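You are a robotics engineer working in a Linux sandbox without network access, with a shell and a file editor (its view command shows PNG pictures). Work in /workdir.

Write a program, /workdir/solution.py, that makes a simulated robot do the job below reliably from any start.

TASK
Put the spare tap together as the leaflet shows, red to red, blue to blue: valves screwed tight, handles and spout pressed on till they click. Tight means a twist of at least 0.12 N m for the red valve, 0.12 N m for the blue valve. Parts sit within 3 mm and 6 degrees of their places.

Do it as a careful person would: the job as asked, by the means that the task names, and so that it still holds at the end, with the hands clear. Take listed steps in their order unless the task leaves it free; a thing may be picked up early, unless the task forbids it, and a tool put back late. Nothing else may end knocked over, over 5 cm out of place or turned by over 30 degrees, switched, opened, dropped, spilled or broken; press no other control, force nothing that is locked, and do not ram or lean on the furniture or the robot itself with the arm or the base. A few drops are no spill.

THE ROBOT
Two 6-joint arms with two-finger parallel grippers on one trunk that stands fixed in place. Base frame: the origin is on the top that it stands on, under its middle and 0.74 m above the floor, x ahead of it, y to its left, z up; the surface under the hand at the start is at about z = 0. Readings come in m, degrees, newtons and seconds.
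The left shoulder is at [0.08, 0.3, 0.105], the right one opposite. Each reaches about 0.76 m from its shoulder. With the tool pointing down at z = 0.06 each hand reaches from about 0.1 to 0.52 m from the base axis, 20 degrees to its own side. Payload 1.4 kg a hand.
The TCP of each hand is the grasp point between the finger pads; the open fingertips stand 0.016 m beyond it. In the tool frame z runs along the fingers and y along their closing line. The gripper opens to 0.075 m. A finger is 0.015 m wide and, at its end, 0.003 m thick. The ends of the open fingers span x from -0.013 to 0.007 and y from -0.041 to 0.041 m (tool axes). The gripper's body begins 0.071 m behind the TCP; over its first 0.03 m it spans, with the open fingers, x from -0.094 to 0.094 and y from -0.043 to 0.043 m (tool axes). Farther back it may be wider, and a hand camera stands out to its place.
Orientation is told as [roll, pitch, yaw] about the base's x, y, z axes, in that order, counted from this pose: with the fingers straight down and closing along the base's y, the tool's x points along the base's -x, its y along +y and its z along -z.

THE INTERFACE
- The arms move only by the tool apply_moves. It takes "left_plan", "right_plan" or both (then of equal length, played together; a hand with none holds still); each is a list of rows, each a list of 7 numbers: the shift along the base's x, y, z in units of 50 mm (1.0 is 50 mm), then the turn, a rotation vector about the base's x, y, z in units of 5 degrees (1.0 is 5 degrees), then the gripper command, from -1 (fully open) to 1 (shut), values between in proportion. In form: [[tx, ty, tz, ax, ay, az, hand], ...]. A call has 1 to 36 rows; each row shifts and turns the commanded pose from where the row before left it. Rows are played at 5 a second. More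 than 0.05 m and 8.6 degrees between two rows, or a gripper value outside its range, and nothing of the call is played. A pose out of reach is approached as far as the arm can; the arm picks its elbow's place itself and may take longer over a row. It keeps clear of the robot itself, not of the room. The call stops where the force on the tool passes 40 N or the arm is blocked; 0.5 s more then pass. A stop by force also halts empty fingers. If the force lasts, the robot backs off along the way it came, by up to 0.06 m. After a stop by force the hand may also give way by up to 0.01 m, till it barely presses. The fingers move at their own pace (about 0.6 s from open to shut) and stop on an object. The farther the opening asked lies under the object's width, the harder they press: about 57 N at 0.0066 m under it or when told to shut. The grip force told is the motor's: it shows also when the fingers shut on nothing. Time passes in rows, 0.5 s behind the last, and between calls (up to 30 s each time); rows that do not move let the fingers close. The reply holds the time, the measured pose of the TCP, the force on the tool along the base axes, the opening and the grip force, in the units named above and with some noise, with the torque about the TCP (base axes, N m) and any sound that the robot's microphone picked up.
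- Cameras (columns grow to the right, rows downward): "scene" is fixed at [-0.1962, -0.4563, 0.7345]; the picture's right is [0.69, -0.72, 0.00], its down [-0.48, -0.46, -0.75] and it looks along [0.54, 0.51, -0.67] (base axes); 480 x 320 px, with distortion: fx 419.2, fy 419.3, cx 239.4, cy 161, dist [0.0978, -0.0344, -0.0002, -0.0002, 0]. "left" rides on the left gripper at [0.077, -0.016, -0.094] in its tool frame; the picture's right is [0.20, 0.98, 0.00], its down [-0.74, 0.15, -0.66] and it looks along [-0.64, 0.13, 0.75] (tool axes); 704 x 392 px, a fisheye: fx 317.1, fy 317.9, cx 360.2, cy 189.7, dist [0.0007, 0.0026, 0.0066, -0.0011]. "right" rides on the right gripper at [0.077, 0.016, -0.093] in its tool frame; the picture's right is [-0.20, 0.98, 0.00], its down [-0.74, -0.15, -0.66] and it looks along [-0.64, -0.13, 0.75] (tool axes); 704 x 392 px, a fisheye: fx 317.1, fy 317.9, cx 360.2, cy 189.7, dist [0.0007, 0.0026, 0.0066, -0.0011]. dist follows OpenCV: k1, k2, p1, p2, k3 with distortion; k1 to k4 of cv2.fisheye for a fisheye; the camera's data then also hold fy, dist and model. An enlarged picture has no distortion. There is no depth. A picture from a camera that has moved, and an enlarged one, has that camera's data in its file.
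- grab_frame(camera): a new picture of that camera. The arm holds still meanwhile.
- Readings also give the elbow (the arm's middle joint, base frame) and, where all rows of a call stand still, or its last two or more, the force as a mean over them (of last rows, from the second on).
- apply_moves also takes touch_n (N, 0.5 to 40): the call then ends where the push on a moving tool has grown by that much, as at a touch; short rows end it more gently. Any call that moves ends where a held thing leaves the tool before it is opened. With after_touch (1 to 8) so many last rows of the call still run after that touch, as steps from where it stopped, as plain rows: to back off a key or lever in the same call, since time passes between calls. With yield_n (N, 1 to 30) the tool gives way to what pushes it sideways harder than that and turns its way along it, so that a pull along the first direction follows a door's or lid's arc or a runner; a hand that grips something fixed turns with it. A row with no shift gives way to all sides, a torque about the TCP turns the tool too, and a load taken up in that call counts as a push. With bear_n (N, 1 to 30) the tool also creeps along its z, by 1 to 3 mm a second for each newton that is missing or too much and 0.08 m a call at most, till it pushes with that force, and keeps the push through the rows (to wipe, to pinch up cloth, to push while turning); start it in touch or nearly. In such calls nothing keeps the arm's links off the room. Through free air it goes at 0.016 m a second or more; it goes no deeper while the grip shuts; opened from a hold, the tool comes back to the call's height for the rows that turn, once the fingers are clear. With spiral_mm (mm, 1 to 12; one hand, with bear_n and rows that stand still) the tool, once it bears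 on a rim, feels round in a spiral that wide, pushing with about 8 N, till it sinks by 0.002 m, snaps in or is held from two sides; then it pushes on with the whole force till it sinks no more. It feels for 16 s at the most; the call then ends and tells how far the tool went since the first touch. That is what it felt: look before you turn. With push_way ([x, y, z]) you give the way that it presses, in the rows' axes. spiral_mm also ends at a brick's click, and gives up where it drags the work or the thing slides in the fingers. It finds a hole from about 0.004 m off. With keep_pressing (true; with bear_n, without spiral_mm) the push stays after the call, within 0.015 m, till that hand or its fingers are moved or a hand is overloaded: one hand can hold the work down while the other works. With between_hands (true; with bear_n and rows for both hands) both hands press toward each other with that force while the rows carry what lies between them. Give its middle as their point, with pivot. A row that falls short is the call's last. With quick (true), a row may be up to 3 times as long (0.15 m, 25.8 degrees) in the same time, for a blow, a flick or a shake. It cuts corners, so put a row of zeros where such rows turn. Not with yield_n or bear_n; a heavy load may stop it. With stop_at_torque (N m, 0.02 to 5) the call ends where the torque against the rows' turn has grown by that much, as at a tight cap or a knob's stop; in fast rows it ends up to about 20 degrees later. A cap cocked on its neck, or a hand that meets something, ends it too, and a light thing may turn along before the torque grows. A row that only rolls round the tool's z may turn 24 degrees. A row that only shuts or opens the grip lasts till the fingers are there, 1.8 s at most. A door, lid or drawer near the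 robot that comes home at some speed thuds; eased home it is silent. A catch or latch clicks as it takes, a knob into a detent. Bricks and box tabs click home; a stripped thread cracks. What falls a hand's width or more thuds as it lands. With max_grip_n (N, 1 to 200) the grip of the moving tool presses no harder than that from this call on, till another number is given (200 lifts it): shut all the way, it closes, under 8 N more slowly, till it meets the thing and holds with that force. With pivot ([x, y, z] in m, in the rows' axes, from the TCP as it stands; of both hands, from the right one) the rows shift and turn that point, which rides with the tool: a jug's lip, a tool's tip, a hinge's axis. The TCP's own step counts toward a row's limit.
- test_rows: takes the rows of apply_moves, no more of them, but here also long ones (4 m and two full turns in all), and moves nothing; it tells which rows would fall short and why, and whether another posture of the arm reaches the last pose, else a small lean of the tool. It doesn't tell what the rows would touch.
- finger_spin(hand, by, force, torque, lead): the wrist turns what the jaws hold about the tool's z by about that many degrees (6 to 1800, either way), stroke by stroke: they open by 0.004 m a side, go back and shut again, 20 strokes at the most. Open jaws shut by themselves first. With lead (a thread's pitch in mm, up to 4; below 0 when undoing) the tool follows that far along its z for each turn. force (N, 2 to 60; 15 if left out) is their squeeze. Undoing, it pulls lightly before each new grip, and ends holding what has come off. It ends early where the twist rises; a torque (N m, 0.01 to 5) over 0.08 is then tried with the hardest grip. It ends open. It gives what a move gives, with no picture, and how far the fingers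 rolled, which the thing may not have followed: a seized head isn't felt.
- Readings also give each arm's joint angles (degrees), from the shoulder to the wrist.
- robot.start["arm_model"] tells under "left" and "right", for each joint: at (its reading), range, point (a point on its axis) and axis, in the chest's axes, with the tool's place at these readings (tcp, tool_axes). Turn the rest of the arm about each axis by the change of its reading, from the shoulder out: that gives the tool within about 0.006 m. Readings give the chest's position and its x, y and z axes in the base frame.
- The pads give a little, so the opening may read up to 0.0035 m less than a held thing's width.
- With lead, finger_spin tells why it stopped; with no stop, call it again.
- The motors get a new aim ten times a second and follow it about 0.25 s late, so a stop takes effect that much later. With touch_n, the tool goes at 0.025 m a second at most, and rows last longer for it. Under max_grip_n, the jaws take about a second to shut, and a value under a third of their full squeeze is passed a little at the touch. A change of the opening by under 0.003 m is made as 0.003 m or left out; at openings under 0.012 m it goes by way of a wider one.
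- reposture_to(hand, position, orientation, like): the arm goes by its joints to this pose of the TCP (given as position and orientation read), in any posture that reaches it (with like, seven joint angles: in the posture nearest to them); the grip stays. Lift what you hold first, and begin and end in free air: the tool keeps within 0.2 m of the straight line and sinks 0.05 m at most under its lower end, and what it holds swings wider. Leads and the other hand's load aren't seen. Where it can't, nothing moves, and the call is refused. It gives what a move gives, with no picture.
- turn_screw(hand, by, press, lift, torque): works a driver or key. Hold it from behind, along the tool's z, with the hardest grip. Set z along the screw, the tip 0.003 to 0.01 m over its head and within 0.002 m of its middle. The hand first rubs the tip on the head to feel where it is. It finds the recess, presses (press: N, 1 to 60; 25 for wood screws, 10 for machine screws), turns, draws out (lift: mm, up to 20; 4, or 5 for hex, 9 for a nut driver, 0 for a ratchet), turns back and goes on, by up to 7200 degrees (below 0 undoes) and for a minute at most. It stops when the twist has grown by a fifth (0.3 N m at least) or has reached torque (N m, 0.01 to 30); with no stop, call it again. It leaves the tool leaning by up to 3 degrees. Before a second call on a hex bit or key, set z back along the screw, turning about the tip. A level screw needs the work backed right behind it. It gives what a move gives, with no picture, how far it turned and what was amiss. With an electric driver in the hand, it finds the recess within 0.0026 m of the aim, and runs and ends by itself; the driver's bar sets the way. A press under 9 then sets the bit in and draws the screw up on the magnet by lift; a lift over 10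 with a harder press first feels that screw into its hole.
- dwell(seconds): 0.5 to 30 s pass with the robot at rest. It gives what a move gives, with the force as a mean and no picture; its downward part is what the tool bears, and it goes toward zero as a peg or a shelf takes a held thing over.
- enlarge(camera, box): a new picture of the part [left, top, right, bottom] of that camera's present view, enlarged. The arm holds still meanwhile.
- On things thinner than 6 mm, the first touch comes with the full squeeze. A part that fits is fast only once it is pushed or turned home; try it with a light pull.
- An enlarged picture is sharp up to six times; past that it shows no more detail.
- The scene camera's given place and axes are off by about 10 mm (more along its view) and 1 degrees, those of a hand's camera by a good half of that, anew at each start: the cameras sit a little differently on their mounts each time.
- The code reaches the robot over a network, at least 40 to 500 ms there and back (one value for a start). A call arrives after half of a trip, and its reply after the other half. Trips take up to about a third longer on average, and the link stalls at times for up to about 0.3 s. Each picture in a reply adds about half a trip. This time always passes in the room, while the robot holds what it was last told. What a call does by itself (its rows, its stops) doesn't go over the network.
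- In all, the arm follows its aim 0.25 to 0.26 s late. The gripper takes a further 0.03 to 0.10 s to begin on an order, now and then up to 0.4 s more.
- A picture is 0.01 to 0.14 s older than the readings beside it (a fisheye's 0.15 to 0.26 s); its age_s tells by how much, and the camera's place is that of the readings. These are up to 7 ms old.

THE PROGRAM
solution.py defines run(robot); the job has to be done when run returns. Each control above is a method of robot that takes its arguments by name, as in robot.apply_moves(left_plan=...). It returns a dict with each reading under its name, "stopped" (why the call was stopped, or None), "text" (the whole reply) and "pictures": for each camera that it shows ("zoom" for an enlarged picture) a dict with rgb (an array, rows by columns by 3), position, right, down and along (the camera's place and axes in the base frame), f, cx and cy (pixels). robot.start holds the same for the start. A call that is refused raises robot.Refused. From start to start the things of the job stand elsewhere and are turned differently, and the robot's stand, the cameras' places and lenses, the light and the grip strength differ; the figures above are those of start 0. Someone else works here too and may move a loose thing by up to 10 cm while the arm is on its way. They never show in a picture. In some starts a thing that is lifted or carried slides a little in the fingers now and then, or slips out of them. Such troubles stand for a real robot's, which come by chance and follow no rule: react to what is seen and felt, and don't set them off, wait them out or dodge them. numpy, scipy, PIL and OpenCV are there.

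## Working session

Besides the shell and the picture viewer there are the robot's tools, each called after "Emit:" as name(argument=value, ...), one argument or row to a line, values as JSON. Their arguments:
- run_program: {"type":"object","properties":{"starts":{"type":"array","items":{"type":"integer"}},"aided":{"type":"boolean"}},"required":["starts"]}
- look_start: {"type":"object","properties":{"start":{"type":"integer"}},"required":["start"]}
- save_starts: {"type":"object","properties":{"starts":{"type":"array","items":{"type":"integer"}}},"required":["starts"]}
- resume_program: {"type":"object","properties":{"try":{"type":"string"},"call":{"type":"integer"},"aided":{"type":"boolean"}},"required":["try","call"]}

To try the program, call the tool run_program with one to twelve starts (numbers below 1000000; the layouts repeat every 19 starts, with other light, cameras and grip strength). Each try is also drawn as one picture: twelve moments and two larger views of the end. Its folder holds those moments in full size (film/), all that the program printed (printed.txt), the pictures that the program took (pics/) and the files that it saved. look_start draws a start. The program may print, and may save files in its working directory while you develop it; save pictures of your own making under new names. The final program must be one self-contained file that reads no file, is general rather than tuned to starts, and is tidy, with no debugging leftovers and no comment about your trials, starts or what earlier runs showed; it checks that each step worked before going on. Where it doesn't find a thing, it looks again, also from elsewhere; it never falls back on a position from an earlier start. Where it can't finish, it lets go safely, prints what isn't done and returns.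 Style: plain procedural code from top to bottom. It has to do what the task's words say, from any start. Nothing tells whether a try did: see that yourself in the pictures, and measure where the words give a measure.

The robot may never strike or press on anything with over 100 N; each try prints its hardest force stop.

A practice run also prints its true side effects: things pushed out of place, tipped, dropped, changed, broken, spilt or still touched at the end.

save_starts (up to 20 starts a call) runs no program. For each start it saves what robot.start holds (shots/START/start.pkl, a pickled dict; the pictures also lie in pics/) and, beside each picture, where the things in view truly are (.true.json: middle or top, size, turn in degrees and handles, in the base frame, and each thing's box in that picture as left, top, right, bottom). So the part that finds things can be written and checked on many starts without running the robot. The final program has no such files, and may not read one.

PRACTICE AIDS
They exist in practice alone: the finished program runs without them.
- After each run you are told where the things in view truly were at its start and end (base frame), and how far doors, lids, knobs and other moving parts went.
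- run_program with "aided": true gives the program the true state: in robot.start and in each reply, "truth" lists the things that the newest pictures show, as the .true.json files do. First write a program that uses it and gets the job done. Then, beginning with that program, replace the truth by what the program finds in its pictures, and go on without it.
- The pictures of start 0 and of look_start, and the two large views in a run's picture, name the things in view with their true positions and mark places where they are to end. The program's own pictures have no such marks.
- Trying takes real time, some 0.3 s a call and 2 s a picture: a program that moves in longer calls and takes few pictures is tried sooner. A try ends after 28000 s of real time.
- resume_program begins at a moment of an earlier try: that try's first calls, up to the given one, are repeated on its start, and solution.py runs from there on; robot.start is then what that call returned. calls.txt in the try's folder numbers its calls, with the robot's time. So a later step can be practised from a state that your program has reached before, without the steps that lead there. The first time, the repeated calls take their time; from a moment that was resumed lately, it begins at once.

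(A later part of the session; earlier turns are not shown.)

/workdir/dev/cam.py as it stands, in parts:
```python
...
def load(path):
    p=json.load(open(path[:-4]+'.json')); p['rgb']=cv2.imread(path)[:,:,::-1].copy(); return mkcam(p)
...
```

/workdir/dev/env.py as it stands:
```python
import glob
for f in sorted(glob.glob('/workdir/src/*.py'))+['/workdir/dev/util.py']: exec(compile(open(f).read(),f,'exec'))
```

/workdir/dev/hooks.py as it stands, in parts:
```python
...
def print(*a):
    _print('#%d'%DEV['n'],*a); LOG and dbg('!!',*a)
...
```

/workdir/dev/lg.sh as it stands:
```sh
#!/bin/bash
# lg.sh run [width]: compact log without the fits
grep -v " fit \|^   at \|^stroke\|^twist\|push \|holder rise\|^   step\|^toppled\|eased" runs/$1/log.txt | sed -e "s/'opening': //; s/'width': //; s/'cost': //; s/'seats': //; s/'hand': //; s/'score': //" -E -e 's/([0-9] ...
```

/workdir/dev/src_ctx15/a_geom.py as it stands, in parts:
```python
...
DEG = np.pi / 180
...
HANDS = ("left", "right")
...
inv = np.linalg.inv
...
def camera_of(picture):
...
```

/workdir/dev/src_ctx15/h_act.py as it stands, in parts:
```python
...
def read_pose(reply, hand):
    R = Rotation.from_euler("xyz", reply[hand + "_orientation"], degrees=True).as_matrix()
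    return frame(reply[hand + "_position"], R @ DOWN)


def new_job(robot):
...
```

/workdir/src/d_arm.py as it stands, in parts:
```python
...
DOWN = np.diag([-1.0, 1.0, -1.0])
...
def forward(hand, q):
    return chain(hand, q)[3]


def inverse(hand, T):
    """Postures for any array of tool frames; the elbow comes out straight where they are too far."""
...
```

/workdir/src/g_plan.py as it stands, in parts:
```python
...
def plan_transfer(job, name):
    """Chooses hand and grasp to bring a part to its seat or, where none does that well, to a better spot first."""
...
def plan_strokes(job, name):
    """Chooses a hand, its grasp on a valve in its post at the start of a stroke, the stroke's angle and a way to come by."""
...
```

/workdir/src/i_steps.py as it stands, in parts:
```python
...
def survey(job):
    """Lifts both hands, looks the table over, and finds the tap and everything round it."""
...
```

Emit:
run_program(
  starts=[50,51,53,54,55,56,57,59,61,62,64,65],
)

```text
start 50: the program ran to its end; ended at 896 s after 507 calls; force stops 0; side effects: none; picture: runs/056_start50/film.png
truly, at the start (base frame, m): valve shroud middle [0.185, 0.18, 0.014], turned -124.0 degrees; valve shroud middle [0.238, 0.391, 0.014], turned -12.0 degrees; red valve middle [0.292, -0.236, 0.013], turned -96.0 degrees; red cross handle middle [0.359, 0.479, 0.014], turned 2.0 degrees; blue valve middle [0.383, 0.052, 0.011], turned -180.0 degrees; blue cross handle middle [0.365, 0.394, 0.014], turned 92.0 degrees; swan spout middle [0.321, -0.053, 0.089], turned -90.0 degrees; valve holder middle [0.377, -0.123, 0.014], turned -86.0 degrees; flow knob middle [0.23, 0.68, 0.011], turned -90.0 degrees; hose connector middle [0.32, 0.68, 0.036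], turned -90.0 degrees; filter spout middle [0.387, 0.648, 0.085], turned -30.0 degrees; spout holder middle [0.36, 0.68, 0.013], turned -90.0 degrees; filter housing middle [0.235, 0.785, 0.051], turned -90.0 degrees; filter housing middle [0.33, 0.785, 0.051], turned -90.0 degrees; filter housing middle [0.425, 0.785, 0.051], turned -90.0 degrees
truly, at the end (base frame, m): valve shroud middle [0.289, 0.258, 0.09], turned -109.0 degrees; valve shroud middle [0.289, 0.102, 0.09], turned -163.0 degrees; red cross handle middle [0.29, 0.258, 0.12], turned -1.0 degrees; blue cross handle middle [0.29, 0.102, 0.12], turned 91.0 degrees; swan spout middle [0.241, 0.18, 0.145], turned -90.0 degrees; filter spout middle [0.387, 0.648, 0.085], turned -30.0 degrees; spout holder middle [0.36, 0.68, 0.013], turned -90.0 degrees; valve holder middle [0.377, -0.123, 0.014], turned -86.0 degrees
#34 red valve: the red valve has slipped from the fingers
#52 red valve: the red valve has slipped from the fingers
#507 DONE 7

start 51: the program ran to its end; ended at 860 s after 468 calls; force stops 0; side effects: none; picture: runs/056_start51/film.png
truly, at the start (base frame, m): valve shroud middle [0.135, 0.088, 0.014], turned 45.0 degrees; valve shroud middle [0.278, 0.11, 0.014], turned 142.0 degrees; red valve middle [0.455, -0.172, 0.013], turned 112.0 degrees; red cross handle middle [0.366, -0.062, 0.014], turned -132.0 degrees; blue valve middle [0.403, -0.278, 0.011], turned -63.0 degrees; blue cross handle middle [0.397, 0.172, 0.014], turned 97.0 degrees; swan spout middle [0.25, -0.368, 0.089], turned -124.0 degrees; filter spout middle [0.384, 0.351, 0.085], turned -34.0 degrees; hose connector middle [0.32, 0.38, 0.036], turned -89.0 degrees; spout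 holder middle [0.36, 0.38, 0.013], turned -90.0 degrees; filter housing middle [0.425, 0.485, 0.051], turned -90.0 degrees; filter housing middle [0.33, 0.485, 0.051], turned -90.0 degrees; flow knob middle [0.23, 0.38, 0.011], turned -90.0 degrees; tap leaflet middle [0.609, -0.187, 0.133], turned -89.0 degrees; valve holder middle [0.257, -0.457, 0.014], turned -120.0 degrees; filter housing middle [0.235, 0.485, 0.051], turned -90.0 degrees
truly, at the end (base frame, m): valve shroud middle [0.29, -0.198, 0.09], turned 42.0 degrees; valve shroud middle [0.291, -0.042, 0.09], turned 139.0 degrees; red cross handle middle [0.29, -0.042, 0.12], turned 180.0 degrees; blue cross handle middle [0.29, -0.198, 0.12], turned 0.0 degrees; swan spout middle [0.241, -0.12, 0.145], turned -90.0 degrees; valve holder middle [0.257, -0.458, 0.014], turned -121.0 degrees; filter housing middle [0.33, 0.485, 0.051], turned -90.0 degrees; hose connector middle [0.32, 0.38, 0.036], turned -89.0 degrees; spout holder middle [0.36, 0.38, 0.013], turned -90.0 degrees
#468 DONE 7

start 53: the program ran to its end; ended at 1194 s after 595 calls; force stops 0; side effects: none; picture: runs/056_start53/film.png
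truly, at the start (base frame, m): valve shroud middle [0.362, 0.208, 0.014], turned -123.0 degrees; valve shroud middle [0.132, 0.523, 0.014], turned 50.0 degrees; red valve middle [0.384, -0.004, 0.013], turned -114.0 degrees; red cross handle middle [0.158, 0.401, 0.014], turned -57.0 degrees; blue valve middle [0.299, 0.006, 0.013], turned -175.0 degrees; blue cross handle middle [0.122, 0.169, 0.014], turned 129.0 degrees; swan spout middle [0.255, -0.092, 0.089], turned -119.0 degrees; tap leaflet middle [0.531, 0.195, 0.133], turned -90.0 degrees; valve holder middle [0.271, -0.18, 0.014], turned -115.0 degrees; filter spout middle [0.337, 0.598, 0.085], turned -30.0 degrees; spout holder middle [0.31, 0.63, 0.013], turned -90.0 degrees; hose connector middle [0.27, 0.63, 0.036], turned -90.0 degrees; flow knob middle [0.18, 0.63, 0.011], turned -90.0 degrees; filter housing middle [0.375, 0.735, 0.051], turned -90.0 degrees
truly, at the end (base frame, m): valve shroud middle [0.24, 0.208, 0.09], turned -153.0 degrees; valve shroud middle [0.24, 0.051, 0.09], turned 46.0 degrees; red cross handle middle [0.24, 0.208, 0.12], turned -90.0 degrees; blue cross handle middle [0.24, 0.052, 0.12], turned 91.0 degrees; swan spout middle [0.191, 0.13, 0.145], turned -90.0 degrees; filter spout middle [0.337, 0.598, 0.085], turned -30.0 degrees; hose connector middle [0.27, 0.63, 0.036], turned -90.0 degrees; valve holder middle [0.271, -0.179, 0.014], turned -115.0 degrees; spout holder middle [0.31, 0.63, 0.013], turned -90.0 degrees; flow knob middle [0.18, 0.63, 0.011], turned -90.0 degrees; tap leaflet middle [0.531, 0.195, 0.133], turned -90.0 degrees; filter housing middle [0.28, 0.735, 0.051], turned -90.0 degrees; filter housing middle [0.185, 0.735, 0.051], turned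 -90.0 degrees; filter housing middle [0.375, 0.735, 0.051], turned -90.0 degrees
#387 red handle: the left arm was stopped on its way: stopped in row 9 (left hand): the held thing left the tool; the commanded pose is now the measured one
#595 DONE 7

start 54: the program ran to its end; ended at 901 s after 455 calls; force stops 0; side effects: none; picture: runs/056_start54/film.png
truly, at the start (base frame, m): valve shroud middle [0.261, 0.433, 0.014], turned -162.0 degrees; valve shroud middle [0.446, 0.483, 0.014], turned -99.0 degrees; red valve middle [0.211, 0.087, 0.013], turned 51.0 degrees; red cross handle middle [0.427, 0.187, 0.014], turned -24.0 degrees; blue valve middle [0.445, -0.107, 0.011], turned 177.0 degrees; blue cross handle middle [0.238, 0.336, 0.014], turned -71.0 degrees; swan spout middle [0.3, -0.09, 0.089], turned -106.0 degrees; flow knob middle [0.23, 0.63, 0.011], turned -90.0 degrees; valve holder middle [0.335, -0.173, 0.014], turned -102.0 degrees; filter spout middle [0.387, 0.598, 0.085], turned -30.0 degrees; spout holder middle [0.36, 0.63, 0.013], turned -90.0 degrees; filter housing middle [0.235, 0.735, 0.051], turned -90.0 degrees; filter housing middle [0.33, 0.735, 0.051], turned -90.0 degrees; filter housing middle [0.425, 0.735, 0.051], turned -90.0 degrees
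truly, at the end (base frame, m): valve shroud middle [0.29, 0.209, 0.09], turned -162.0 degrees; valve shroud middle [0.291, 0.052, 0.09], turned 173.0 degrees; red cross handle middle [0.29, 0.208, 0.12], turned 1.0 degrees; blue cross handle middle [0.29, 0.052, 0.12], turned -179.0 degrees; swan spout middle [0.241, 0.13, 0.145], turned -90.0 degrees; filter spout middle [0.387, 0.598, 0.085], turned -30.0 degrees; hose connector middle [0.32, 0.63, 0.036], turned -90.0 degrees; spout holder middle [0.36, 0.63, 0.013], turned -90.0 degrees; valve holder middle [0.335, -0.173, 0.014], turned -102.0 degrees; filter housing middle [0.33, 0.735, 0.051], turned -90.0 degrees
#455 DONE 7

start 55: the program ran to its end; ended at 1089 s after 582 calls; force stops 0; side effects: none; picture: runs/056_start55/film.png
truly, at the start (base frame, m): valve shroud middle [0.336, 0.085, 0.014], turned 82.0 degrees; valve shroud middle [0.324, 0.331, 0.014], turned -171.0 degrees; red valve middle [0.365, 0.013, 0.013], turned 32.0 degrees; red cross handle middle [0.357, 0.203, 0.014], turned 115.0 degrees; blue valve middle [0.254, -0.231, 0.011], turned -17.0 degrees; blue cross handle middle [0.214, 0.295, 0.014], turned 154.0 degrees; swan spout middle [0.31, -0.071, 0.089], turned -89.0 degrees; valve holder middle [0.367, -0.14, 0.014], turned -85.0 degrees; filter spout middle [0.337, 0.548, 0.085], turned -30.0 degrees; tap leaflet middle [0.553, 0.059, 0.133], turned -89.0 degrees; spout holder middle [0.31, 0.58, 0.013], turned -90.0 degrees; hose connector middle [0.27, 0.58, 0.036], turned -90.0 degrees; flow knob middle [0.18, 0.58, 0.011], turned -90.0 degrees; filter housing middle [0.375, 0.685, 0.051], turned -90.0 degrees; filter housing middle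 [0.28, 0.685, 0.051], turned -90.0 degrees; filter housing middle [0.185, 0.685, 0.051], turned -90.0 degrees
truly, at the end (base frame, m): valve shroud middle [0.24, 0.158, 0.09], turned 36.0 degrees; valve shroud middle [0.241, 0.002, 0.09], turned -112.0 degrees; red cross handle middle [0.24, 0.158, 0.12], turned 0.0 degrees; blue cross handle middle [0.24, 0.002, 0.12], turned 0.0 degrees; swan spout middle [0.191, 0.08, 0.145], turned -90.0 degrees; filter spout middle [0.337, 0.548, 0.085], turned -30.0 degrees; hose connector middle [0.27, 0.58, 0.036], turned -90.0 degrees; flow knob middle [0.18, 0.58, 0.011], turned -90.0 degrees; spout holder middle [0.31, 0.58, 0.013], turned -90.0 degrees; filter housing middle [0.28, 0.685, 0.051], turned -90.0 degrees; filter housing middle [0.185, 0.685, 0.051], turned -90.0 degrees; filter housing middle [0.375, 0.685, 0.051], turned -90.0 degrees; valve holder middle [0.367, -0.14, 0.014], turned -85.0 degrees
#455 blue handle: the blue handle isn't where it was
#582 DONE 7

start 56: the program ran to its end; ended at 1023 s after 526 calls; force stops 0; side effects: none; picture: runs/056_start56/film.png
truly, at the start (base frame, m): valve shroud middle [0.212, 0.147, 0.014], turned 160.0 degrees; valve shroud middle [0.459, 0.337, 0.014], turned -51.0 degrees; red valve middle [0.474, -0.215, 0.013], turned -9.0 degrees; red cross handle middle [0.395, 0.083, 0.014], turned 74.0 degrees; blue valve middle [0.446, -0.429, 0.011], turned -157.0 degrees; blue cross handle middle [0.11, 0.011, 0.014], turned 101.0 degrees; swan spout middle [0.223, -0.197, 0.089], turned -95.0 degrees; valve holder middle [0.274, -0.271, 0.014], turned -91.0 degrees; filter spout middle [0.387, 0.448, 0.085], turned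 -30.0 degrees; spout holder middle [0.36, 0.48, 0.013], turned -90.0 degrees; hose connector middle [0.32, 0.48, 0.036], turned -90.0 degrees; flow knob middle [0.23, 0.48, 0.011], turned -90.0 degrees; filter housing middle [0.425, 0.585, 0.051], turned -90.0 degrees; filter housing middle [0.33, 0.585, 0.051], turned -90.0 degrees; filter housing middle [0.235, 0.585, 0.051], turned -90.0 degrees; tap leaflet middle [0.609, -0.039, 0.133], turned -90.0 degrees
truly, at the end (base frame, m): valve shroud middle [0.29, 0.059, 0.09], turned 161.0 degrees; valve shroud middle [0.291, -0.098, 0.09], turned -124.0 degrees; red cross handle middle [0.29, 0.058, 0.12], turned 90.0 degrees; blue cross handle middle [0.29, -0.098, 0.12], turned 90.0 degrees; swan spout middle [0.241, -0.02, 0.145], turned -90.0 degrees; filter spout middle [0.387, 0.448, 0.085], turned -30.0 degrees; hose connector middle [0.32, 0.48, 0.036], turned -90.0 degrees; flow knob middle [0.23, 0.48, 0.011], turned -90.0 degrees; filter housing middle [0.235, 0.585, 0.051], turned -90.0 degrees; filter housing middle [0.33, 0.585, 0.051], turned -90.0 degrees; spout holder middle [0.36, 0.48, 0.013], turned -90.0 degrees; valve holder middle [0.275, -0.273, 0.014], turned -91.0 degrees; filter housing middle [0.425, 0.585, 0.051], turned -90.0 degrees
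#38 red valve: the right arm was stopped on its way: stopped in row 7 (right hand): the held thing left the tool; the commanded pose is now the measured one
#526 DONE 7

start 57: the program ran to its end; ended at 852 s after 484 calls; force stops 0; side effects: none; picture: runs/056_start57/film.png
truly, at the start (base frame, m): valve shroud middle [0.446, 0.367, 0.014], turned -143.0 degrees; valve shroud middle [0.411, 0.191, 0.014], turned 81.0 degrees; red cross handle middle [0.32, 0.27, 0.014], turned 7.0 degrees; blue valve middle [0.437, -0.203, 0.011], turned 145.0 degrees; blue cross handle middle [0.306, 0.413, 0.014], turned 96.0 degrees; swan spout middle [0.289, -0.157, 0.089], turned -84.0 degrees; valve holder middle [0.352, -0.221, 0.014], turned -80.0 degrees; tap leaflet middle [0.578, 0.098, 0.133], turned -91.0 degrees; filter spout middle [0.387, 0.548, 0.085], turned -30.0 degrees; hose connector middle [0.32, 0.58, 0.036], turned -90.0 degrees; spout holder middle [0.36, 0.58, 0.013], turned -90.0 degrees; flow knob middle [0.23, 0.58, 0.011], turned -90.0 degrees; filter housing middle [0.425, 0.685, 0.051], turned -90.0 degrees; filter housing middle [0.33, 0.685, 0.051], turned -90.0 degrees; filter housing middle [0.235, 0.685, 0.051], turned -90.0 degrees
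truly, at the end (base frame, m): valve shroud middle [0.291, 0.158, 0.09], turned -143.0 degrees; valve shroud middle [0.29, 0.003, 0.09], turned 72.0 degrees; red cross handle middle [0.29, 0.158, 0.12], turned 1.0 degrees; blue cross handle middle [0.29, 0.002, 0.12], turned 0.0 degrees; swan spout middle [0.241, 0.081, 0.145], turned -91.0 degrees; filter spout middle [0.387, 0.548, 0.085], turned -30.0 degrees; hose connector middle [0.32, 0.58, 0.036], turned -90.0 degrees; flow knob middle [0.23, 0.58, 0.011], turned -90.0 degrees; spout holder middle [0.36, 0.58, 0.013], turned -90.0 degrees; valve holder middle [0.353, -0.22, 0.014], turned -80.0 degrees; filter housing middle [0.235, 0.685, 0.051], turned -90.0 degrees; filter housing middle [0.33, 0.685, 0.051], turned -90.0 degrees; filter housing middle [0.425, 0.685, 0.051], turned -90.0 degrees
#484 DONE 7

start 59: the program ran to its end; ended at 915 s after 478 calls; force stops 0; side effects: none; picture: runs/056_start59/film.png
truly, at the start (base frame, m): valve shroud middle [0.375, 0.337, 0.014], turned -39.0 degrees; valve shroud middle [0.325, 0.504, 0.014], turned 102.0 degrees; red valve middle [0.414, 0.195, 0.013], turned 89.0 degrees; red cross handle middle [0.415, 0.526, 0.014], turned 137.0 degrees; blue valve middle [0.224, 0.302, 0.011], turned 145.0 degrees; blue cross handle middle [0.109, 0.44, 0.014], turned -137.0 degrees; swan spout middle [0.267, 0.066, 0.089], turned -82.0 degrees; flow knob middle [0.23, 0.78, 0.011], turned -90.0 degrees; hose connector middle [0.32, 0.78, 0.036], turned -90.0 degrees; filter spout middle [0.387, 0.748, 0.085], turned -30.0 degrees; valve holder middle [0.333, 0.005, 0.014], turned -78.0 degrees; spout holder middle [0.36,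 0.78, 0.013], turned -90.0 degrees; filter housing middle [0.235, 0.885, 0.051], turned -90.0 degrees; filter housing middle [0.33, 0.885, 0.051], turned -90.0 degrees; filter housing middle [0.425, 0.885, 0.051], turned -90.0 degrees
truly, at the end (base frame, m): valve shroud middle [0.291, 0.202, 0.09], turned 7.0 degrees; valve shroud middle [0.291, 0.358, 0.09], turned 162.0 degrees; red cross handle middle [0.29, 0.358, 0.12], turned 89.0 degrees; blue cross handle middle [0.29, 0.202, 0.12], turned 180.0 degrees; swan spout middle [0.241, 0.279, 0.145], turned -89.0 degrees
#478 DONE 7

start 61: the program ran to its end; ended at 968 s after 530 calls; force stops 0; side effects: none; picture: runs/056_start61/film.png
truly, at the start (base frame, m): valve shroud middle [0.385, 0.437, 0.014], turned -57.0 degrees; valve shroud middle [0.426, 0.365, 0.014], turned 159.0 degrees; red valve middle [0.434, 0.037, 0.013], turned 160.0 degrees; red cross handle middle [0.2, 0.346, 0.014], turned -91.0 degrees; blue valve middle [0.352, 0.108, 0.013], turned -168.0 degrees; blue cross handle middle [0.303, 0.326, 0.014], turned -104.0 degrees; swan spout middle [0.316, -0.108, 0.089], turned -65.0 degrees; valve holder middle [0.397, -0.148, 0.014], turned -61.0 degrees; tap leaflet middle [0.606, 0.065, 0.133], turned -91.0 degrees; filter spout middle [0.387, 0.598, 0.085], turned -30.0 degrees; hose connector middle [0.32, 0.63, 0.036], turned -90.0 degrees; spout holder middle [0.36, 0.63, 0.013], turned -90.0 degrees; flow knob middle [0.23, 0.63, 0.011], turned -90.0 degrees; filter housing middle [0.425, 0.735, 0.051], turned -90.0 degrees; filter housing middle [0.33, 0.735, 0.051], turned -90.0 degrees
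truly, at the end (base frame, m): valve shroud middle [0.29, 0.052, 0.09], turned -117.0 degrees; valve shroud middle [0.289, 0.208, 0.09], turned 157.0 degrees; red cross handle middle [0.29, 0.208, 0.12], turned -90.0 degrees; blue cross handle middle [0.29, 0.052, 0.12], turned -180.0 degrees; swan spout middle [0.241, 0.13, 0.145], turned -90.0 degrees; filter spout middle [0.387, 0.598, 0.085], turned -30.0 degrees; hose connector middle [0.32, 0.63, 0.036], turned -90.0 degrees; flow knob middle [0.23, 0.63, 0.011], turned -90.0 degrees; spout holder middle [0.36, 0.63, 0.013], turned -90.0 degrees; valve holder middle [0.396, -0.147, 0.014], turned -61.0 degrees; filter housing middle [0.235, 0.735, 0.051], turned -90.0 degrees; filter housing middle [0.33, 0.735, 0.051], turned -90.0 degrees; filter housing middle [0.425, 0.735, 0.051], turned -90.0 degrees
#530 DONE 7

start 62: the program ran to its end; ended at 960 s after 515 calls; force stops 0; side effects: none; picture: runs/056_start62/film.png
truly, at the start (base frame, m): valve shroud middle [0.336, 0.282, 0.014], turned -16.0 degrees; valve shroud middle [0.172, 0.022, 0.014], turned -85.0 degrees; red valve middle [0.442, -0.315, 0.013], turned 172.0 degrees; red cross handle middle [0.419, 0.223, 0.014], turned -49.0 degrees; blue valve middle [0.27, -0.12, 0.013], turned -57.0 degrees; blue cross handle middle [0.43, 0.084, 0.014], turned -32.0 degrees; swan spout middle [0.218, -0.215, 0.089], turned -87.0 degrees; valve holder middle [0.279, -0.282, 0.014], turned -82.0 degrees; filter spout middle [0.387, 0.498, 0.085], turned -30.0 degrees; hose connector middle [0.32, 0.53, 0.036], turned -90.0 degrees; spout holder middle [0.36, 0.53, 0.013], turned -90.0 degrees; tap leaflet middle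 [0.601, 0.113, 0.133], turned -92.0 degrees; flow knob middle [0.23, 0.53, 0.011], turned -90.0 degrees; filter housing middle [0.425, 0.635, 0.051], turned -90.0 degrees; filter housing middle [0.33, 0.635, 0.051], turned -90.0 degrees
truly, at the end (base frame, m): valve shroud middle [0.29, -0.047, 0.09], turned 43.0 degrees; valve shroud middle [0.29, 0.108, 0.09], turned -115.0 degrees; red cross handle middle [0.29, 0.108, 0.12], turned -90.0 degrees; blue cross handle middle [0.29, -0.048, 0.12], turned 0.0 degrees; swan spout middle [0.241, 0.03, 0.145], turned -91.0 degrees; filter spout middle [0.387, 0.498, 0.085], turned -30.0 degrees; valve holder middle [0.279, -0.283, 0.014], turned -82.0 degrees; spout holder middle [0.36, 0.53, 0.013], turned -90.0 degrees
#515 DONE 7

start 64: the program ran to its end; ended at 1131 s after 536 calls; force stops 1, the hardest at 40 N; side effects: none; picture: runs/056_start64/film.png
truly, at the start (base frame, m): valve shroud middle [0.222, 0.313, 0.014], turned 171.0 degrees; red valve middle [0.229, -0.169, 0.013], turned -93.0 degrees; red cross handle middle [0.564, 0.314, 0.014], turned 150.0 degrees; blue valve middle [0.209, -0.047, 0.011], turned 172.0 degrees; blue cross handle middle [0.383, -0.042, 0.014], turned 135.0 degrees; swan spout middle [0.368, -0.153, 0.089], turned -97.0 degrees; valve holder middle [0.415, -0.23, 0.014], turned -93.0 degrees; filter spout middle [0.387, 0.448, 0.085], turned -30.0 degrees; spout holder middle [0.36, 0.48, 0.013], turned -90.0 degrees; hose connector middle [0.32, 0.48, 0.036], turned -90.0 degrees; flow knob middle [0.23, 0.48, 0.011], turned -90.0 degrees; filter housing middle [0.425, 0.585, 0.051], turned -90.0 degrees; filter housing middle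 [0.33, 0.585, 0.051], turned -90.0 degrees; tap leaflet middle [0.583, -0.019, 0.133], turned -92.0 degrees; filter housing middle [0.235, 0.585, 0.051], turned -90.0 degrees
truly, at the end (base frame, m): valve shroud middle [0.291, -0.098, 0.09], turned 86.0 degrees; valve shroud middle [0.29, 0.058, 0.09], turned 139.0 degrees; red cross handle middle [0.29, 0.058, 0.12], turned 90.0 degrees; blue valve middle [0.29, -0.098, 0.091], turned -139.0 degrees; blue cross handle middle [0.29, -0.098, 0.12], turned 180.0 degrees; swan spout middle [0.241, -0.02, 0.145], turned -90.0 degrees; filter spout middle [0.387, 0.448, 0.085], turned -30.0 degrees; hose connector middle [0.32, 0.48, 0.036], turned -90.0 degrees; flow knob middle [0.23, 0.48, 0.011], turned -90.0 degrees; filter housing middle [0.235, 0.585, 0.051], turned -90.0 degrees; spout holder middle [0.36, 0.48, 0.013], turned -90.0 degrees; filter housing middle [0.33, 0.585, 0.051], turned -90.0 degrees; filter housing middle [0.425, 0.585, 0.051], turned -90.0 degrees; valve holder middle [0.415, -0.23, 0.014], turned -94.0 degrees
#151 blue valve: the blue valve has slipped from the fingers
#536 DONE 7

start 65: the program did not end by itself; ended at 26 s after 19 calls; force stops 0; side effects: none; picture: runs/056_start65/film.png
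truly, at the start (base frame, m): valve shroud middle [0.396, -0.043, 0.014], turned 158.0 degrees; valve shroud middle [0.397, 0.107, 0.014], turned 74.0 degrees; red valve middle [0.367, -0.193, 0.013], turned -130.0 degrees; red cross handle middle [0.112, 0.112, 0.014], turned 128.0 degrees; blue valve middle [0.435, -0.228, 0.013], turned 168.0 degrees; blue cross handle middle [0.206, -0.002, 0.014], turned -107.0 degrees; swan spout middle [0.263, -0.351, 0.089], turned -80.0 degrees; filter spout middle [0.387, 0.348, 0.085], turned -30.0 degrees; valve holder middle [0.331, -0.41, 0.014], turned -76.0 degrees; hose connector middle [0.32, 0.38, 0.036], turned -90.0 degrees; spout holder middle [0.36, 0.38, 0.013], turned -90.0 degrees; flow knob middle [0.23, 0.38, 0.011], turned -90.0 degrees; tap leaflet middle [0.6, -0.105, 0.133], turned -88.0 degrees; filter housing middle [0.425, 0.485, 0.051], turned -90.0 degrees; filter housing middle [0.33, 0.485, 0.051], turned -90.0 degrees; filter housing middle [0.235, 0.485, 0.051], turned -90.0 degrees
truly, at the end (base frame, m): valve shroud middle [0.396, -0.043, 0.014], turned 158.0 degrees; valve shroud middle [0.397, 0.107, 0.014], turned 74.0 degrees; red valve middle [0.367, -0.193, 0.013], turned -130.0 degrees; red cross handle middle [0.112, 0.112, 0.014], turned 128.0 degrees; blue valve middle [0.435, -0.228, 0.013], turned 168.0 degrees; blue cross handle middle [0.206, -0.002, 0.014], turned -107.0 degrees; swan spout middle [0.263, -0.351, 0.089], turned -80.0 degrees; filter housing middle [0.235, 0.485, 0.051], turned -90.0 degrees; filter spout middle [0.387, 0.348, 0.085], turned -30.0 degrees; filter housing middle [0.33, 0.485, 0.051], turned -90.0 degrees; hose connector middle [0.32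, 0.38, 0.036], turned -90.0 degrees; flow knob middle [0.23, 0.38, 0.011], turned -90.0 degrees; valve holder middle [0.331, -0.41, 0.014], turned -76.0 degrees; spout holder middle [0.36, 0.38, 0.013], turned -90.0 degrees; filter housing middle [0.425, 0.485, 0.051], turned -90.0 degrees
```

```bash
cd /workdir; ls -la runs/056_start65; cat runs/056_start65/printed.txt | tail -30; cat runs/056_start65/log.txt | tail; tail -5 runs/056_start65/calls.txt; dev/lg.sh 056_start64 220 | grep -n -i -B8 -A8 "force on\|overload\|40 N" | head -60
```

```text
total 1188
drwxr-xr-x   4 agent agent    4096 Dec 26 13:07 .
drwxr-xr-x 133 agent agent    4096 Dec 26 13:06 ..
-rw-r--r--   1 agent agent     393 Jan  1  1970 calls.txt
drwxr-xr-x   2 agent agent    4096 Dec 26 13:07 film
-rw-r--r--   1 agent agent 1051643 Jan  1  1970 film.png
-rw-r--r--   1 agent agent       0 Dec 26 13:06 log.txt
drwxr-xr-x   2 agent agent    4096 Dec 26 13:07 pics
-rw-r--r--   1 agent agent       0 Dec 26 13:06 printed.txt
-rw-r--r--   1 agent agent  140468 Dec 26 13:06 solution.py
15 22.8 s grab_frame
16 23.3 s grab_frame
17 25.5 s apply_moves
18 25.8 s grab_frame
19 26.2 s grab_frame
83- #423 left {'bear_n': 4} F [0.5, 0.7, 3.4] gap 0.02 | 
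84- sunk [-0.89 -0.31 1.65 -0.11 0.21 -0.5 ]
85- #429 left {} F [0.4, -0.6, 14.7] gap 0.02 | heard: snap
86-== mark on_red_handle call 432 t 933.5
87-seat red handle [-0.55 -0.3 -0.27 1.89 0.52 0.2 ]
88-== mark blue_handle call 435 t 938.0
89-score 1.79
90-blue handle {0.05, 0.02, 0.0, True, 1.79, 'right', 'to_seat': True} [ 0. 0. -1.] [ 0.28 -0.09 0.11]
91: #449 right {'max_grip_n': 200} F [-1.2, -1.8, 2.7] gap 0.02 | stopped in row 1 (right hand): the force on the tool passed its limit at 40 N (the readings are from after the stop)
92-gap 0.02 0.02 [-1.2 -1.8 2.7]
93-== mark over_blue_handle call 453 t 986.2
94-miss [-2.18 -2.79 12.1 -1.99 1.58 1.32]
95-miss [-0.33 0.25 -0.73 0.01 0.2 0.12]
96-== mark lined_blue_handle call 460 t 992.5
97- #461 right {'bear_n': 4} F [0.5, 0.3, 5.5] gap 0.02 | 
98- sunk [-0.38 0.25 1.31 0. 0.46 0.12]
99- #467 right {} F [-1.5, -0.6, 17.6] gap 0.02 | heard: snap
```

```bash
cd /workdir && ls runs/056_start65/pics | head -40; cat runs/056_start65/pics/$(ls runs/056_start65/pics | grep json | sed -n 5p); free -m; cat /sys/fs/cgroup/memory.max /sys/fs/cgroup/memory.peak /sys/fs/cgroup/memory.events 2>/dev/null; dmesg 2>/dev/null | tail -5; cat dev/util.py | head -60; cat src/c_vision.py
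```

```text
000_left.json
000_left.png
000_right.json
000_right.png
000_scene.json
000_scene.png
004_left.json
004_left.png
005_right.json
005_right.png
008_left.json
008_left.png
009_right.json
009_right.png
011_left.json
011_left.png
012_right.json
012_right.png
015_left.json
015_left.png
016_right.json
016_right.png
018_left.json
018_left.png
019_right.json
019_right.png
022_left.json
022_left.png
023_right.json
023_right.png
{"position": [0.24, -0.4112, 0.3924], "right": [-0.846, 0.1973, -0.4952], "down": [0.1618, 0.9802, 0.1141], "along": [0.5079, 0.0164, -0.8613], "f": 317.1, "cx": 360.2, "cy": 189.7, "fy": 317.9, "dist": [0.0007, 0.0026, 0.0066, -0.0011], "model": "fisheye", "age_s": 0.2}               total        used        free      shared  buff/cache   available
Mem:            3984         393        3175          13         671        3590
Swap:              0           0           0
import pickle,glob,sys,time,json
sys.path.insert(0,'/workdir/dev')
from sheet import sheet
np.set_printoptions(precision=2,suppress=True,linewidth=200,legacy="1.25")
def show(*a): pass
dbg=print
SC=np.array([1e3]*3+[1/DEG]*3)
def draw(cam,items,scale=1,gain=1,mask=False):
    im=cam['rgb'][:,:,::-1].astype(float)*gain
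    if mask: im[cam['hidden']]=im[cam['hidden']]*.6+[60,0,0]
    im=cv2.resize(np.clip(im,0,255).astype(np.uint8),None,fx=scale,fy=scale,interpolation=cv2.INTER_CUBIC)
    for model,T in items:
        X,D=edges_in(cam,model,T,3)
        for u in (project(cam,apply(T,X))+.5)*scale-.5: cv2.circle(im,(int(round(u[0])),int(round(u[1]))),0 if scale<3 else 1,(0,255,0),-1)
    return im
def read_tool(r,h): return frame(r[h+'_position'],Rotation.from_euler('xyz',r[h+'_orientation'],degrees=True).as_matrix()@DOWN)
def views(path):
    out=[]; hist={h:[] for h in HANDS}
    for n,k,r in pickle.load(open(path+'/log.pkl','rb')):
        if 'left_position' in r:
            R=r
            for h in HANDS: hist[h].append(inverse(h,read_tool(r,h)))
        if n in('grab_frame','enlarge') and k['camera']!='scene':
            h=k['camera']; c=prepare(camera_of(list(r['pictures'].values())[0])); c.update(hand=h,tool=read_tool(R,h),gap=R[h+'_finger_gap'],hist=list(hist[h]),truth=r.get('truth')); out.append(c)
    return out
def refine(data,fn,G,spread,sigmas=(3,2,1.5,1,1,1),px=3):
    G=dict(G); G0=dict(G); keys=list(spread); groups=[]
    for d in data:
        if not any(d['g'] is g for g in groups): groups.append(d['g'])
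    N=len(keys)+6*len(groups)
    for sigma in sigmas:
      for it in range(2):
        H=np.zeros((N,N)); b=np.zeros(N); q=[]
        for d in data:
            c=d['c']; T=d['g']['T']; o=len(keys)+6*[g is d['g'] for g in groups].index(True)
            eye=apply(inv(T),c['T'][:3,3]); step=px*d.get('k',1)*norm(eye)/c['f'][0]; m=fn(G)
            X,D=outline(m,eye,step); ok=shows(c,project(c,apply(T,X)))&in_sight(m,X,eye)
            uv,n=with_normals(c,T,X[ok],D[ok]); e,w=nearest_edges(c,uv,n,sigma*d.get('k',1)); q.append(w.mean())
            J=np.zeros((len(uv),N))
            for i,k in enumerate(keys):
                X2,_=outline(fn({**G,k:G[k]+1e-4}),eye,step)
                if len(X2)==len(X): J[:,i]=((project(c,apply(T,X2[ok]))-uv)*n).sum(1)/1e-4
            J[:,o:o+6]=(((project(c,apply(T@NUDGES,X[ok]))-uv)*n).sum(-1)/1e-5).T
            w=w*d.get('w',1)/(sigma*d.get('k',1))**2; H+=J.T@(J*w[:,None]); b+=J.T@(w*e)
        P=1/np.r_[[spread[k] for k in keys],np.concatenate([g['spread'] for g in groups])]**2
        x0=np.r_[[G[k]-G0[k] for k in keys],np.concatenate([untwist(inv(g['T0'])@g['T']) for g in groups])]
        x=np.linalg.solve(H+np.diag(P),b-P*x0)
        for i,k in enumerate(keys): G[k]+=x[i]
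        for j,g in enumerate(groups): g['T']=g['T']@twist(x[len(keys)+6*j:][:6])
    sd=np.sqrt(np.diag(np.linalg.inv(H+np.diag(P))))
    print('quality',np.round(np.mean(q),2),'dict('+', '.join(f'{k}={G[k]:.2f}' for k in G)+')'); print('unsure',{k:round(float(sd[i]),2) for i,k in enumerate(keys) if sd[i]>.25})
    return G
SURVEYS={int(d.split('start')[1]):d for d in sorted(glob.glob('/workdir/runs/008_*')+glob.glob('/workdir/runs/009_*')+glob.glob('/workdir/runs/010_*'))}
def truths(path):
    out=[]
    for n,k,r in pickle.load(open(path+'/log.pkl','rb')):
        for t in r.get('truth') or []:
            if not any(o['name']==t['name'] and norm(np.subtract(o['centre'],t['centre']))<.01 for o in out): out.append(t)
    return out
def offline(path,n=8):
# ---------------------------------------------------------------- fitting shapes to pictures

def prepare(cam, cast=None):
    """Adds log brightness and colour, the colours counted from the table's grey unless their cast is given."""
    L = np.log(cv2.GaussianBlur(cam["rgb"].astype(np.float32), (0, 0), 0.7) + 12)
    red, yellow = L[..., 0] - L[..., 1], L[..., 1] - L[..., 2]
    v, u = np.mgrid[:L.shape[0], :L.shape[1]]
    cam["blind"] = np.hypot(u - cam["c"][0], v - cam["c"][1]) > (1.09 * cam["f"][0] if cam["fisheye"] else 1e4)
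    cam["hidden"] = cam["blind"]
    if cast is None:
        X = on_level(cam, np.dstack([u, v])[::6, ::6], 0)
        table = (np.abs(X[..., 0] - 0.22) < 0.26) & (np.abs(X[..., 1]) < 0.65) & (v[::6, ::6] < 0.6 * len(v))
        grey = (np.abs(red) < 0.3) & (np.abs(yellow) < 0.25) & ~cam["blind"]
        pick = grey[::6, ::6] & (table | (table.sum() < 300))
        cast = [np.median(channel[::6, ::6][pick]) if pick.any() else 0 for channel in (red, yellow)]
    cam.update(cast=cast, red=red - cast[0], yellow=yellow - cast[1], light=L.mean(2))
    cam["features"] = np.dstack([cam["light"], 1.4 * cam["red"], 1.6 * cam["yellow"]])
    return cam


def sample(image, uv):
    uv = np.asarray(uv, np.float32)
    pts = uv.reshape(-1, 2)
    pts = np.pad(pts, ((0, -len(pts) % 512 + 512), (0, 0))).reshape(-1, 512, 2)
    out = cv2.remap(np.asarray(image, np.float32), pts, None, cv2.INTER_LINEAR, borderMode=cv2.BORDER_REPLICATE)
    return out.reshape(-1, *image.shape[2:])[:uv.size // 2].reshape(uv.shape[:-1] + image.shape[2:])


def shows(cam, uv):
    h, w = cam["hidden"].shape
    u, v = np.clip(uv[..., 0], 0, w - 1).round().astype(int), np.clip(uv[..., 1], 0, h - 1).round().astype(int)
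    return (u > 2) & (u < w - 3) & (v > 2) & (v < h - 3) & ~cam["hidden"][v, u]


def hull_mask(cam, X, grow=0):
    """The pixels that the convex hull of some points covers."""
    mask = np.zeros(cam["hidden"].shape, np.uint8)
    X = X[unit(X - cam["T"][:3, 3]) @ cam["T"][:3, 2] > 0.1]
    if len(X) > 2:
        hull = cv2.convexHull(np.clip(project(cam, X), -9000, 9000).round().astype(np.int32))
        cv2.fillConvexPoly(mask, hull, 1)
        if grow:
            cv2.polylines(mask, [hull], True, 1, 2 * int(grow) + 1)
    return mask > 0


def model_mask(cam, model, T, grow=2):
    mask = np.zeros(cam["hidden"].shape, bool)
    eye = apply(inv(T), cam["T"][:3, 3])
    for solid in model:
        X = apply(T, outline([solid], eye, 0.004)[0]) if solid["kind"] != "lathe" or len(solid["rings"]) else None
        if solid["kind"] == "lathe":
            X = apply(T, outline([{**solid, "rings": solid["profile"]}], eye, 0.003)[0])
        if solid["kind"] == "bow":
            X = X.reshape(2, -1, 3)
            for k in range(0, X.shape[1] - 1, 4):
                mask |= hull_mask(cam, X[:, k:k + 6].reshape(-1, 3), grow)
        else:
            mask |= hull_mask(cam, X, grow)
    return mask


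def hand_mask(cam, tool, gap):
    tip = [(6.5, 0, 16.5), (6.5, 2.5, 16.5), (-6, 0, 17.3), (-6, 2.5, 17), (7.6, 6.5, -13), (7.6, 0, -13), (-32, 0.5, -13)]
    root = [(7.6, 6.5, -13), (7.6, 0, -13), (-32, 0.5, -13), (8, 21.5, -49), (7, 25.5, -56), (7, 25.5, -69),
            (7, 1, -69), (-75, 2, -60), (-75, 25, -69)]
    mask = np.zeros(cam["hidden"].shape, bool)
    for s in (-1, 1):
        for points in (tip, root):
            mask |= hull_mask(cam, apply(tool, (np.array(points) * MM + [0, gap / 2, 0]) * [1, s, 1]), 3)
    for y in np.arange(-66, 66, 12):
        corners = [(x, y + d, z) for x in (8, -30) for d in (0, 12) for z in (-59, -85)]
        mask |= hull_mask(cam, apply(tool, np.array(corners) * MM), 3)
    return mask


def edges_in(cam, model, T, pixels=4):
    eye = apply(inv(T), cam["T"][:3, 3])
    X, D = outline(model, eye, pixels * norm(eye) / cam["f"][0])
    ok = shows(cam, project(cam, apply(T, X)))
    ok[ok] = in_sight(model, X[ok], eye)
    ok[ok] = in_sight(cam.get("screen", ()), apply(T, X[ok]), cam["T"][:3, 3], SIGHT_STEPS[2:])
    return X[ok], D[ok]


def with_normals(cam, T, X, D):
    uv = project(cam, apply(T, X))
    t = unit(project(cam, apply(T, X + D * 1e-4)) - uv)
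    return uv, np.stack([-t[..., 1], t[..., 0]], -1)


def nearest_edges(cam, uv, n, sigma):
    """For each point, the offset along its normal to the likeliest edge, and a weight from 0 to 1."""
    reach = np.ceil(2.5 * sigma) + 2
    s = np.arange(-reach, reach + 0.01, 0.5)
    line = uv[:, None] + n[:, None] * s[:, None]
    profile = sum(sample(cam["features"], line + k * n[:, None, ::-1] * [1, -1]) for k in (-1.2, 0, 1.2)) / 3
    G = norm(profile[:, 2:] - profile[:, :-2], axis=-1) * shows(cam, line[:, 1:-1])
    a, b, c = G[:, :-2], G[:, 1:-1], G[:, 2:]
    w = (b >= a) * (b > c) * (a > 0) * (c > 0) * b ** 2 / (b ** 2 + 0.06 ** 2) * np.exp(-0.5 * (s[2:-2] / sigma) ** 2)
    best = np.arange(len(w)), w.argmax(1)
    fine = 0.25 * (a - c) / np.minimum(a - 2 * b + c, -1e-9)
    return s[2:-2][best[1]] + np.clip(fine[best], -0.5, 0.5), w[best]


def fit(cams, model, T, spread, sigmas=(5, 3.5, 2.5, 1.5, 1.1), prior=None):
    """Moves a shape till its edges lie on those in the pictures.

    spread is how far it may shift along and turn about its own axes from the prior pose.
    Gives the pose, the share of its edges that were found, and the information matrix of the pose."""
    prior, stiff = T if prior is None else prior, 1 / np.array(spread, float) ** 2
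    for sigma in sigmas:
        seen = [(cam, *edges_in(cam, model, T)) for cam in cams]
        for _ in range(3):
            H, g, weights = np.zeros((6, 6)), np.zeros(6), [np.zeros(3)]
            for cam, X, D in seen:
                if len(X) < 3:
                    continue
                uv, n = with_normals(cam, T, X, D)
                d, w = nearest_edges(cam, uv, n, sigma)
                J = ((project(cam, apply(T @ NUDGES, X)) - uv) * n).sum(-1) / 1e-5
                H += J * w @ J.T / sigma ** 2
                g += J * w @ d / sigma ** 2
                weights.append(w)
            T = T @ twist(np.linalg.solve(H + np.diag(stiff), g - stiff * untwist(inv(prior) @ T)))
    return T, np.concatenate(weights).mean(), H


NUDGES = np.array([twist(x) for x in np.eye(6) * 1e-5])


def edge_field(cam, blur):
    """Edge directions as doubled angles, their lengths near 1 on a clear edge."""
    if ("field", blur) not in cam:
        F = cv2.GaussianBlur(cam["features"], (0, 0), blur)
        gx, gy = cv2.Sobel(F, -1, 1, 0) / 8, cv2.Sobel(F, -1, 0, 1) / 8
        xx, xy, yy = (gx * gx).sum(2), (gx * gy).sum(2), (gy * gy).sum(2)
        cam["field", blur] = np.dstack([xx - yy, 2 * xy]) / (xx + yy + (0.05 / (0.5 + blur)) ** 2)[..., None]
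    return cam["field", blur]


def edge_scores(cam, uv, n, blur):
    field = sample(edge_field(cam, blur), uv)
    return (field[..., 0] * (n[..., 0] ** 2 - n[..., 1] ** 2) + field[..., 1] * 2 * n[..., 0] * n[..., 1]) * shows(cam, uv)


def slide(cam, model, T, reach):
    """How well a shape's edges agree at best, and its pose then, turned about the camera by up to reach pixels."""
    X, D = edges_in(cam, model, T, 4)
    if len(X) < 8:
        return 0.0, T
    uv, n = with_normals(cam, T, X, D)
    steps = np.arange(-reach, reach + 1, 2.0)
    shifts = np.stack(np.meshgrid(steps, steps), -1).reshape(-1, 2)
    score = edge_scores(cam, uv + shifts[:, None], n, 1.5).mean(1) - 0.05 * (shifts ** 2).sum(1) / reach ** 2
    R = swing(*rays(cam, uv.mean(0) + np.array([[0, 0], shifts[score.argmax()]])))
    return score.max() * len(X) / (len(X) + 6), frame(cam["T"][:3, 3] - R @ cam["T"][:3, 3], R) @ T


# ---------------------------------------------------------------- finding things

GRID = np.array([-0.06, -0.86]), np.array([0.70, 0.90])


def from_above(cam, image, z, cell):
    """An image spread over the level z, zero where the camera doesn't see it, and the cells' places."""
    x, y = np.meshgrid(*(np.arange(a, b, cell) for a, b in zip(*GRID)), indexing="ij")
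    X = np.dstack([x, y, 0 * x + z])
    uv = project(cam, X)
    return sample(image, uv) * (shows(cam, uv) & (unit(X - cam["T"][:3, 3])[..., 2] < -0.4)), X


def is_wood(cam):
    return (cam["yellow"] > 0.2) & (cam["yellow"] < 0.65) & (cam["red"] > 0.1) & (cam["red"] < 0.6)


def boards(cam, half, z, count):
    """The likeliest poses of a wooden board of that size whose top is at z."""
    cell = 0.005
    wood, X = from_above(cam, is_wood(cam) * 2.0 - 1, z, cell)
    offsets = np.stack(np.meshgrid(*[np.arange(-33, 34) * cell] * 2, indexing="ij"), -1)
    yaws, scores = np.arange(-90, 90, 5) * DEG, []
    for yaw in yaws:
        out = (np.abs(offsets @ about(2, yaw)[:2, :2]) - half).max(-1)
        kernel = ((out < 0) - 0.6 * ((out > 0.004) & (out < 0.02))) / (out < 0).sum()
        scores.append(cv2.filter2D(wood + 0.4 * np.abs(wood), -1, kernel, borderType=cv2.BORDER_CONSTANT))
    scores, found = np.array(scores), []
    for _ in range(count):
        k, i, j = np.unravel_index(scores.argmax(), scores.shape)
        if scores[k, i, j] > 0.3:
            found.append(flat(*X[i, j, :2], yaws[k]))
        scores[:, norm(X - X[i, j], axis=-1) < 0.05] = 0
    return found


ANY_POSE = [0.03] * 3 + [6 * DEG] * 3


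def fit_anyhow(cam, model, T, reach=24):
    T, _, _ = fit([cam], model, slide(cam, model, T, reach)[1], [0.02] * 3 + [4 * DEG] * 3, (7, 5, 3.5))
    return fit([cam], model, T, ANY_POSE, (3.5, 2.5, 1.5, 1.1))
```

```bash
cd /workdir && cat > dev/t88.py <<'E'
# replays the survey of a run from its pictures and tells peak memory of each stage
exec(open('dev/env.py').read())
import tracemalloc,resource,os
from PIL import Image
run=sys.argv[1]; P=f'runs/{run}/pics/'
def pic(f):
    d=json.load(open(f[:-4]+'.json')); d['rgb']=np.array(Image.open(f).convert('RGB')); return d
class Robot:
    class Refused(Exception): pass
    def __init__(s):
        s.q={h:np.array([0,24.9,72.7,82.3,0,0])*DEG for h in HANDS}; s.files=sorted(glob.glob(P+'*.png')); s.start=s.read()
        s.start['pictures']={h:pic(P+f'000_{h}.png') for h in HANDS}; s.files=[f for f in s.files if '/000_' not in f]
    def read(s):
        r={'text':'','stopped':None}
        for h in HANDS:
            T=forward(h,s.q[h]); r[h+'_position']=T[:3,3]; r[h+'_orientation']=Rotation.from_matrix(T[:3,:3]@DOWN.T).as_euler('xyz',degrees=True); r[h+'_finger_gap']=.075; r[h+'_wrist_force']=[0,0,0]
        return r
    def apply_moves(s,**k): return s.read()
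    def grab_frame(s,camera):
        p=pic(s.files.pop(0)); T=camera_of(p)['T']; s.q[camera]=inverse(camera,T@inv(MOUNT[camera])); return {**s.read(),'pictures':{camera:p}}
robot=Robot(); job=new_job(robot); MOUNT={h:job['arms'][h]['mount'].copy() for h in HANDS}
def watch(name):
    f=globals()[name]
    def g(*a,**k):
        tracemalloc.reset_peak(); t=time.process_time(); r=f(*a,**k); print(name,'peak %d MB'%(tracemalloc.get_traced_memory()[1]/1e6),'rss %d'%(resource.getrusage(0).ru_maxrss/1e3),'%.1fs'%(time.process_time()-t),flush=True); return r
    globals()[name]=g
def play(job,paths,*a,**k): return {'stopped':None}
_look=look
def look(job,arm):
    return _look(job,arm)
for n in ('camera_mount','find_tap','find_leaflet','note_holder','agreed'): watch(n)
tracemalloc.start(); survey(job); print({k:(T[:3,3]*1e3).round() for k,T in job['parts'].items()})
for n in ('plan_transfer','plan_strokes'): watch(n)
for n in job['parts']: plan_transfer(job,n)
plan_strokes(job,'red valve')
E
python3 dev/t88.py 056_start65
```

```text
Traceback (most recent call last):
  File "/workdir/dev/t88.py", line 32, in <module>
    tracemalloc.start(); survey(job); print({k:(T[:3,3]*1e3).round() for k,T in job['parts'].items()})
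                         ~~~~~~^^^^^
  File "/workdir/dev/util.py", line 71, in survey
    job,cams,tr=pickle.load(open(f'/workdir/v/survey{s}.pkl','rb'))
                            ~~~~^^^^^^^^^^^^^^^^^^^^^^^^^^^^^^^^^^
OSError: [Errno 36] File name too long: "/workdir/v/survey{'robot': <__main__.Robot object at 0x7ff7f7ab0c20>, 'arms': {'left': {'hand': 'left', 'errors': array([0.  , 0.  , 0.  , 0.  , 0.  , 0.  , 0.  , 0.  , 0.01, 0.  , 0.  , 0.  , 0.  , 0.  , 0.  , 0.  , 0.  ]), 'sightings': [], 'q': array([0.  , 0.43, 1.27, 1.44, 0.  , 0.  ]), 'slack': array([0., 0., 0., 0., 0., 0.]), 'mount': array([[ 0.2 , -0.74, -0.64,  0.09],\n       [ 0.98,  0.15,  0.13, -0.1 ],\n       [ 0.  , -0.65,  0.76, -0.11],\n       [ 0.  ,  0.  ,  0.  ,  1.  ]]), 'opening': 0.075, 'load': None, 'failed': [], 'gap': 0.075, 'force': array([0, 0, 0])}, 'right': {'hand': 'right', 'errors': array([0.  , 0.  , 0.  , 0.  , 0.  , 0.  , 0.  , 0.  , 0.01, 0.  , 0.  , 0.  , 0.  , 0.  , 0.  , 0.  , 0.  ]), 'sightings': [], 'q': array([0.  , 0.43, 1.27, 1.44, 0.  , 0.  ]), 'slack': array([0., 0., 0., 0., 0., 0.]), 'mount': array([[-0.2 , -0.74, -0.64,  0.08],\n       [ 0.98, -0.15, -0.13,  0.02],\n       [-0.  , -0.66,  0.75, -0.09],\n       [ 0.  ,  0.  ,  0.  ,  1.  ]]), 'opening': 0.075, 'load': None, 'failed': [], 'gap': 0.075, 'force': array([0, 0, 0])}}, 'things': {}, 'parts': {}, 'at_work': None, 'on_tap': set(), 'clicked': set(), 'fallen': set(), 'doubts': []}.pkl"
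```

```bash
cd /workdir && python3 - <<'E'
s=open('dev/t88.py').read()
s=s.replace("exec(open('dev/env.py').read())","exec(open('dev/env.py').read()); exec(open('src/i_steps.py').read())")
s=s.replace("class Robot:","""R0={'left_position':[0.3987,0.2979,0.1312],'left_orientation':[-0.2,-0.2,0.1],'right_position':[0.3982,-0.2977,0.1311],'right_orientation':[0.2,-0.1,0.0]}
MOUNT={h:inv(read_pose(R0,h))@camera_of(pic(f'start0/pics/000_{h}.png'))['T'] for h in HANDS}
class Robot:""")
s=s.replace("s.q={h:np.array([0,24.9,72.7,82.3,0,0])*DEG for h in HANDS}","s.q={h:inverse(h,camera_of(pic(P+f'000_{h}.png'))['T']@inv(MOUNT[h])) for h in HANDS}")
s=s.replace("; MOUNT={h:job['arms'][h]['mount'].copy() for h in HANDS}","")
open('dev/t88.py','w').write(s)
E
python3 dev/t88.py 056_start65
```

```text
camera_mount peak 672 MB rss 783 2.0s
camera_mount peak 672 MB rss 826 1.7s
find_tap peak 194 MB rss 826 13.0s
find_leaflet peak 206 MB rss 826 1.2s
holder flat/toppled 0.79 0.0
note_holder peak 148 MB rss 826 7.5s
agreed peak 185 MB rss 826 0.4s
agreed peak 165 MB rss 826 2.1s
agreed peak 156 MB rss 826 0.9s
{'spout': array([ 316., -345.,   28.]), 'red valve': array([ 391., -173.,   15.]), 'blue handle': array([211.,  -4.,  -0.]), 'red handle': array([117., 110.,   0.]), 'red shroud': array([400., -47.,   0.]), 'blue shroud': array([402., 103.,   0.])}
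plan_transfer peak 6 MB rss 826 0.1s
plan_transfer peak 6 MB rss 826 0.3s
plan_transfer peak 1 MB rss 826 0.2s
plan_transfer peak 1 MB rss 826 0.2s
plan_transfer peak 8 MB rss 826 0.5s
plan_transfer peak 7 MB rss 826 0.3s
plan_strokes peak 0 MB rss 826 0.9s
```

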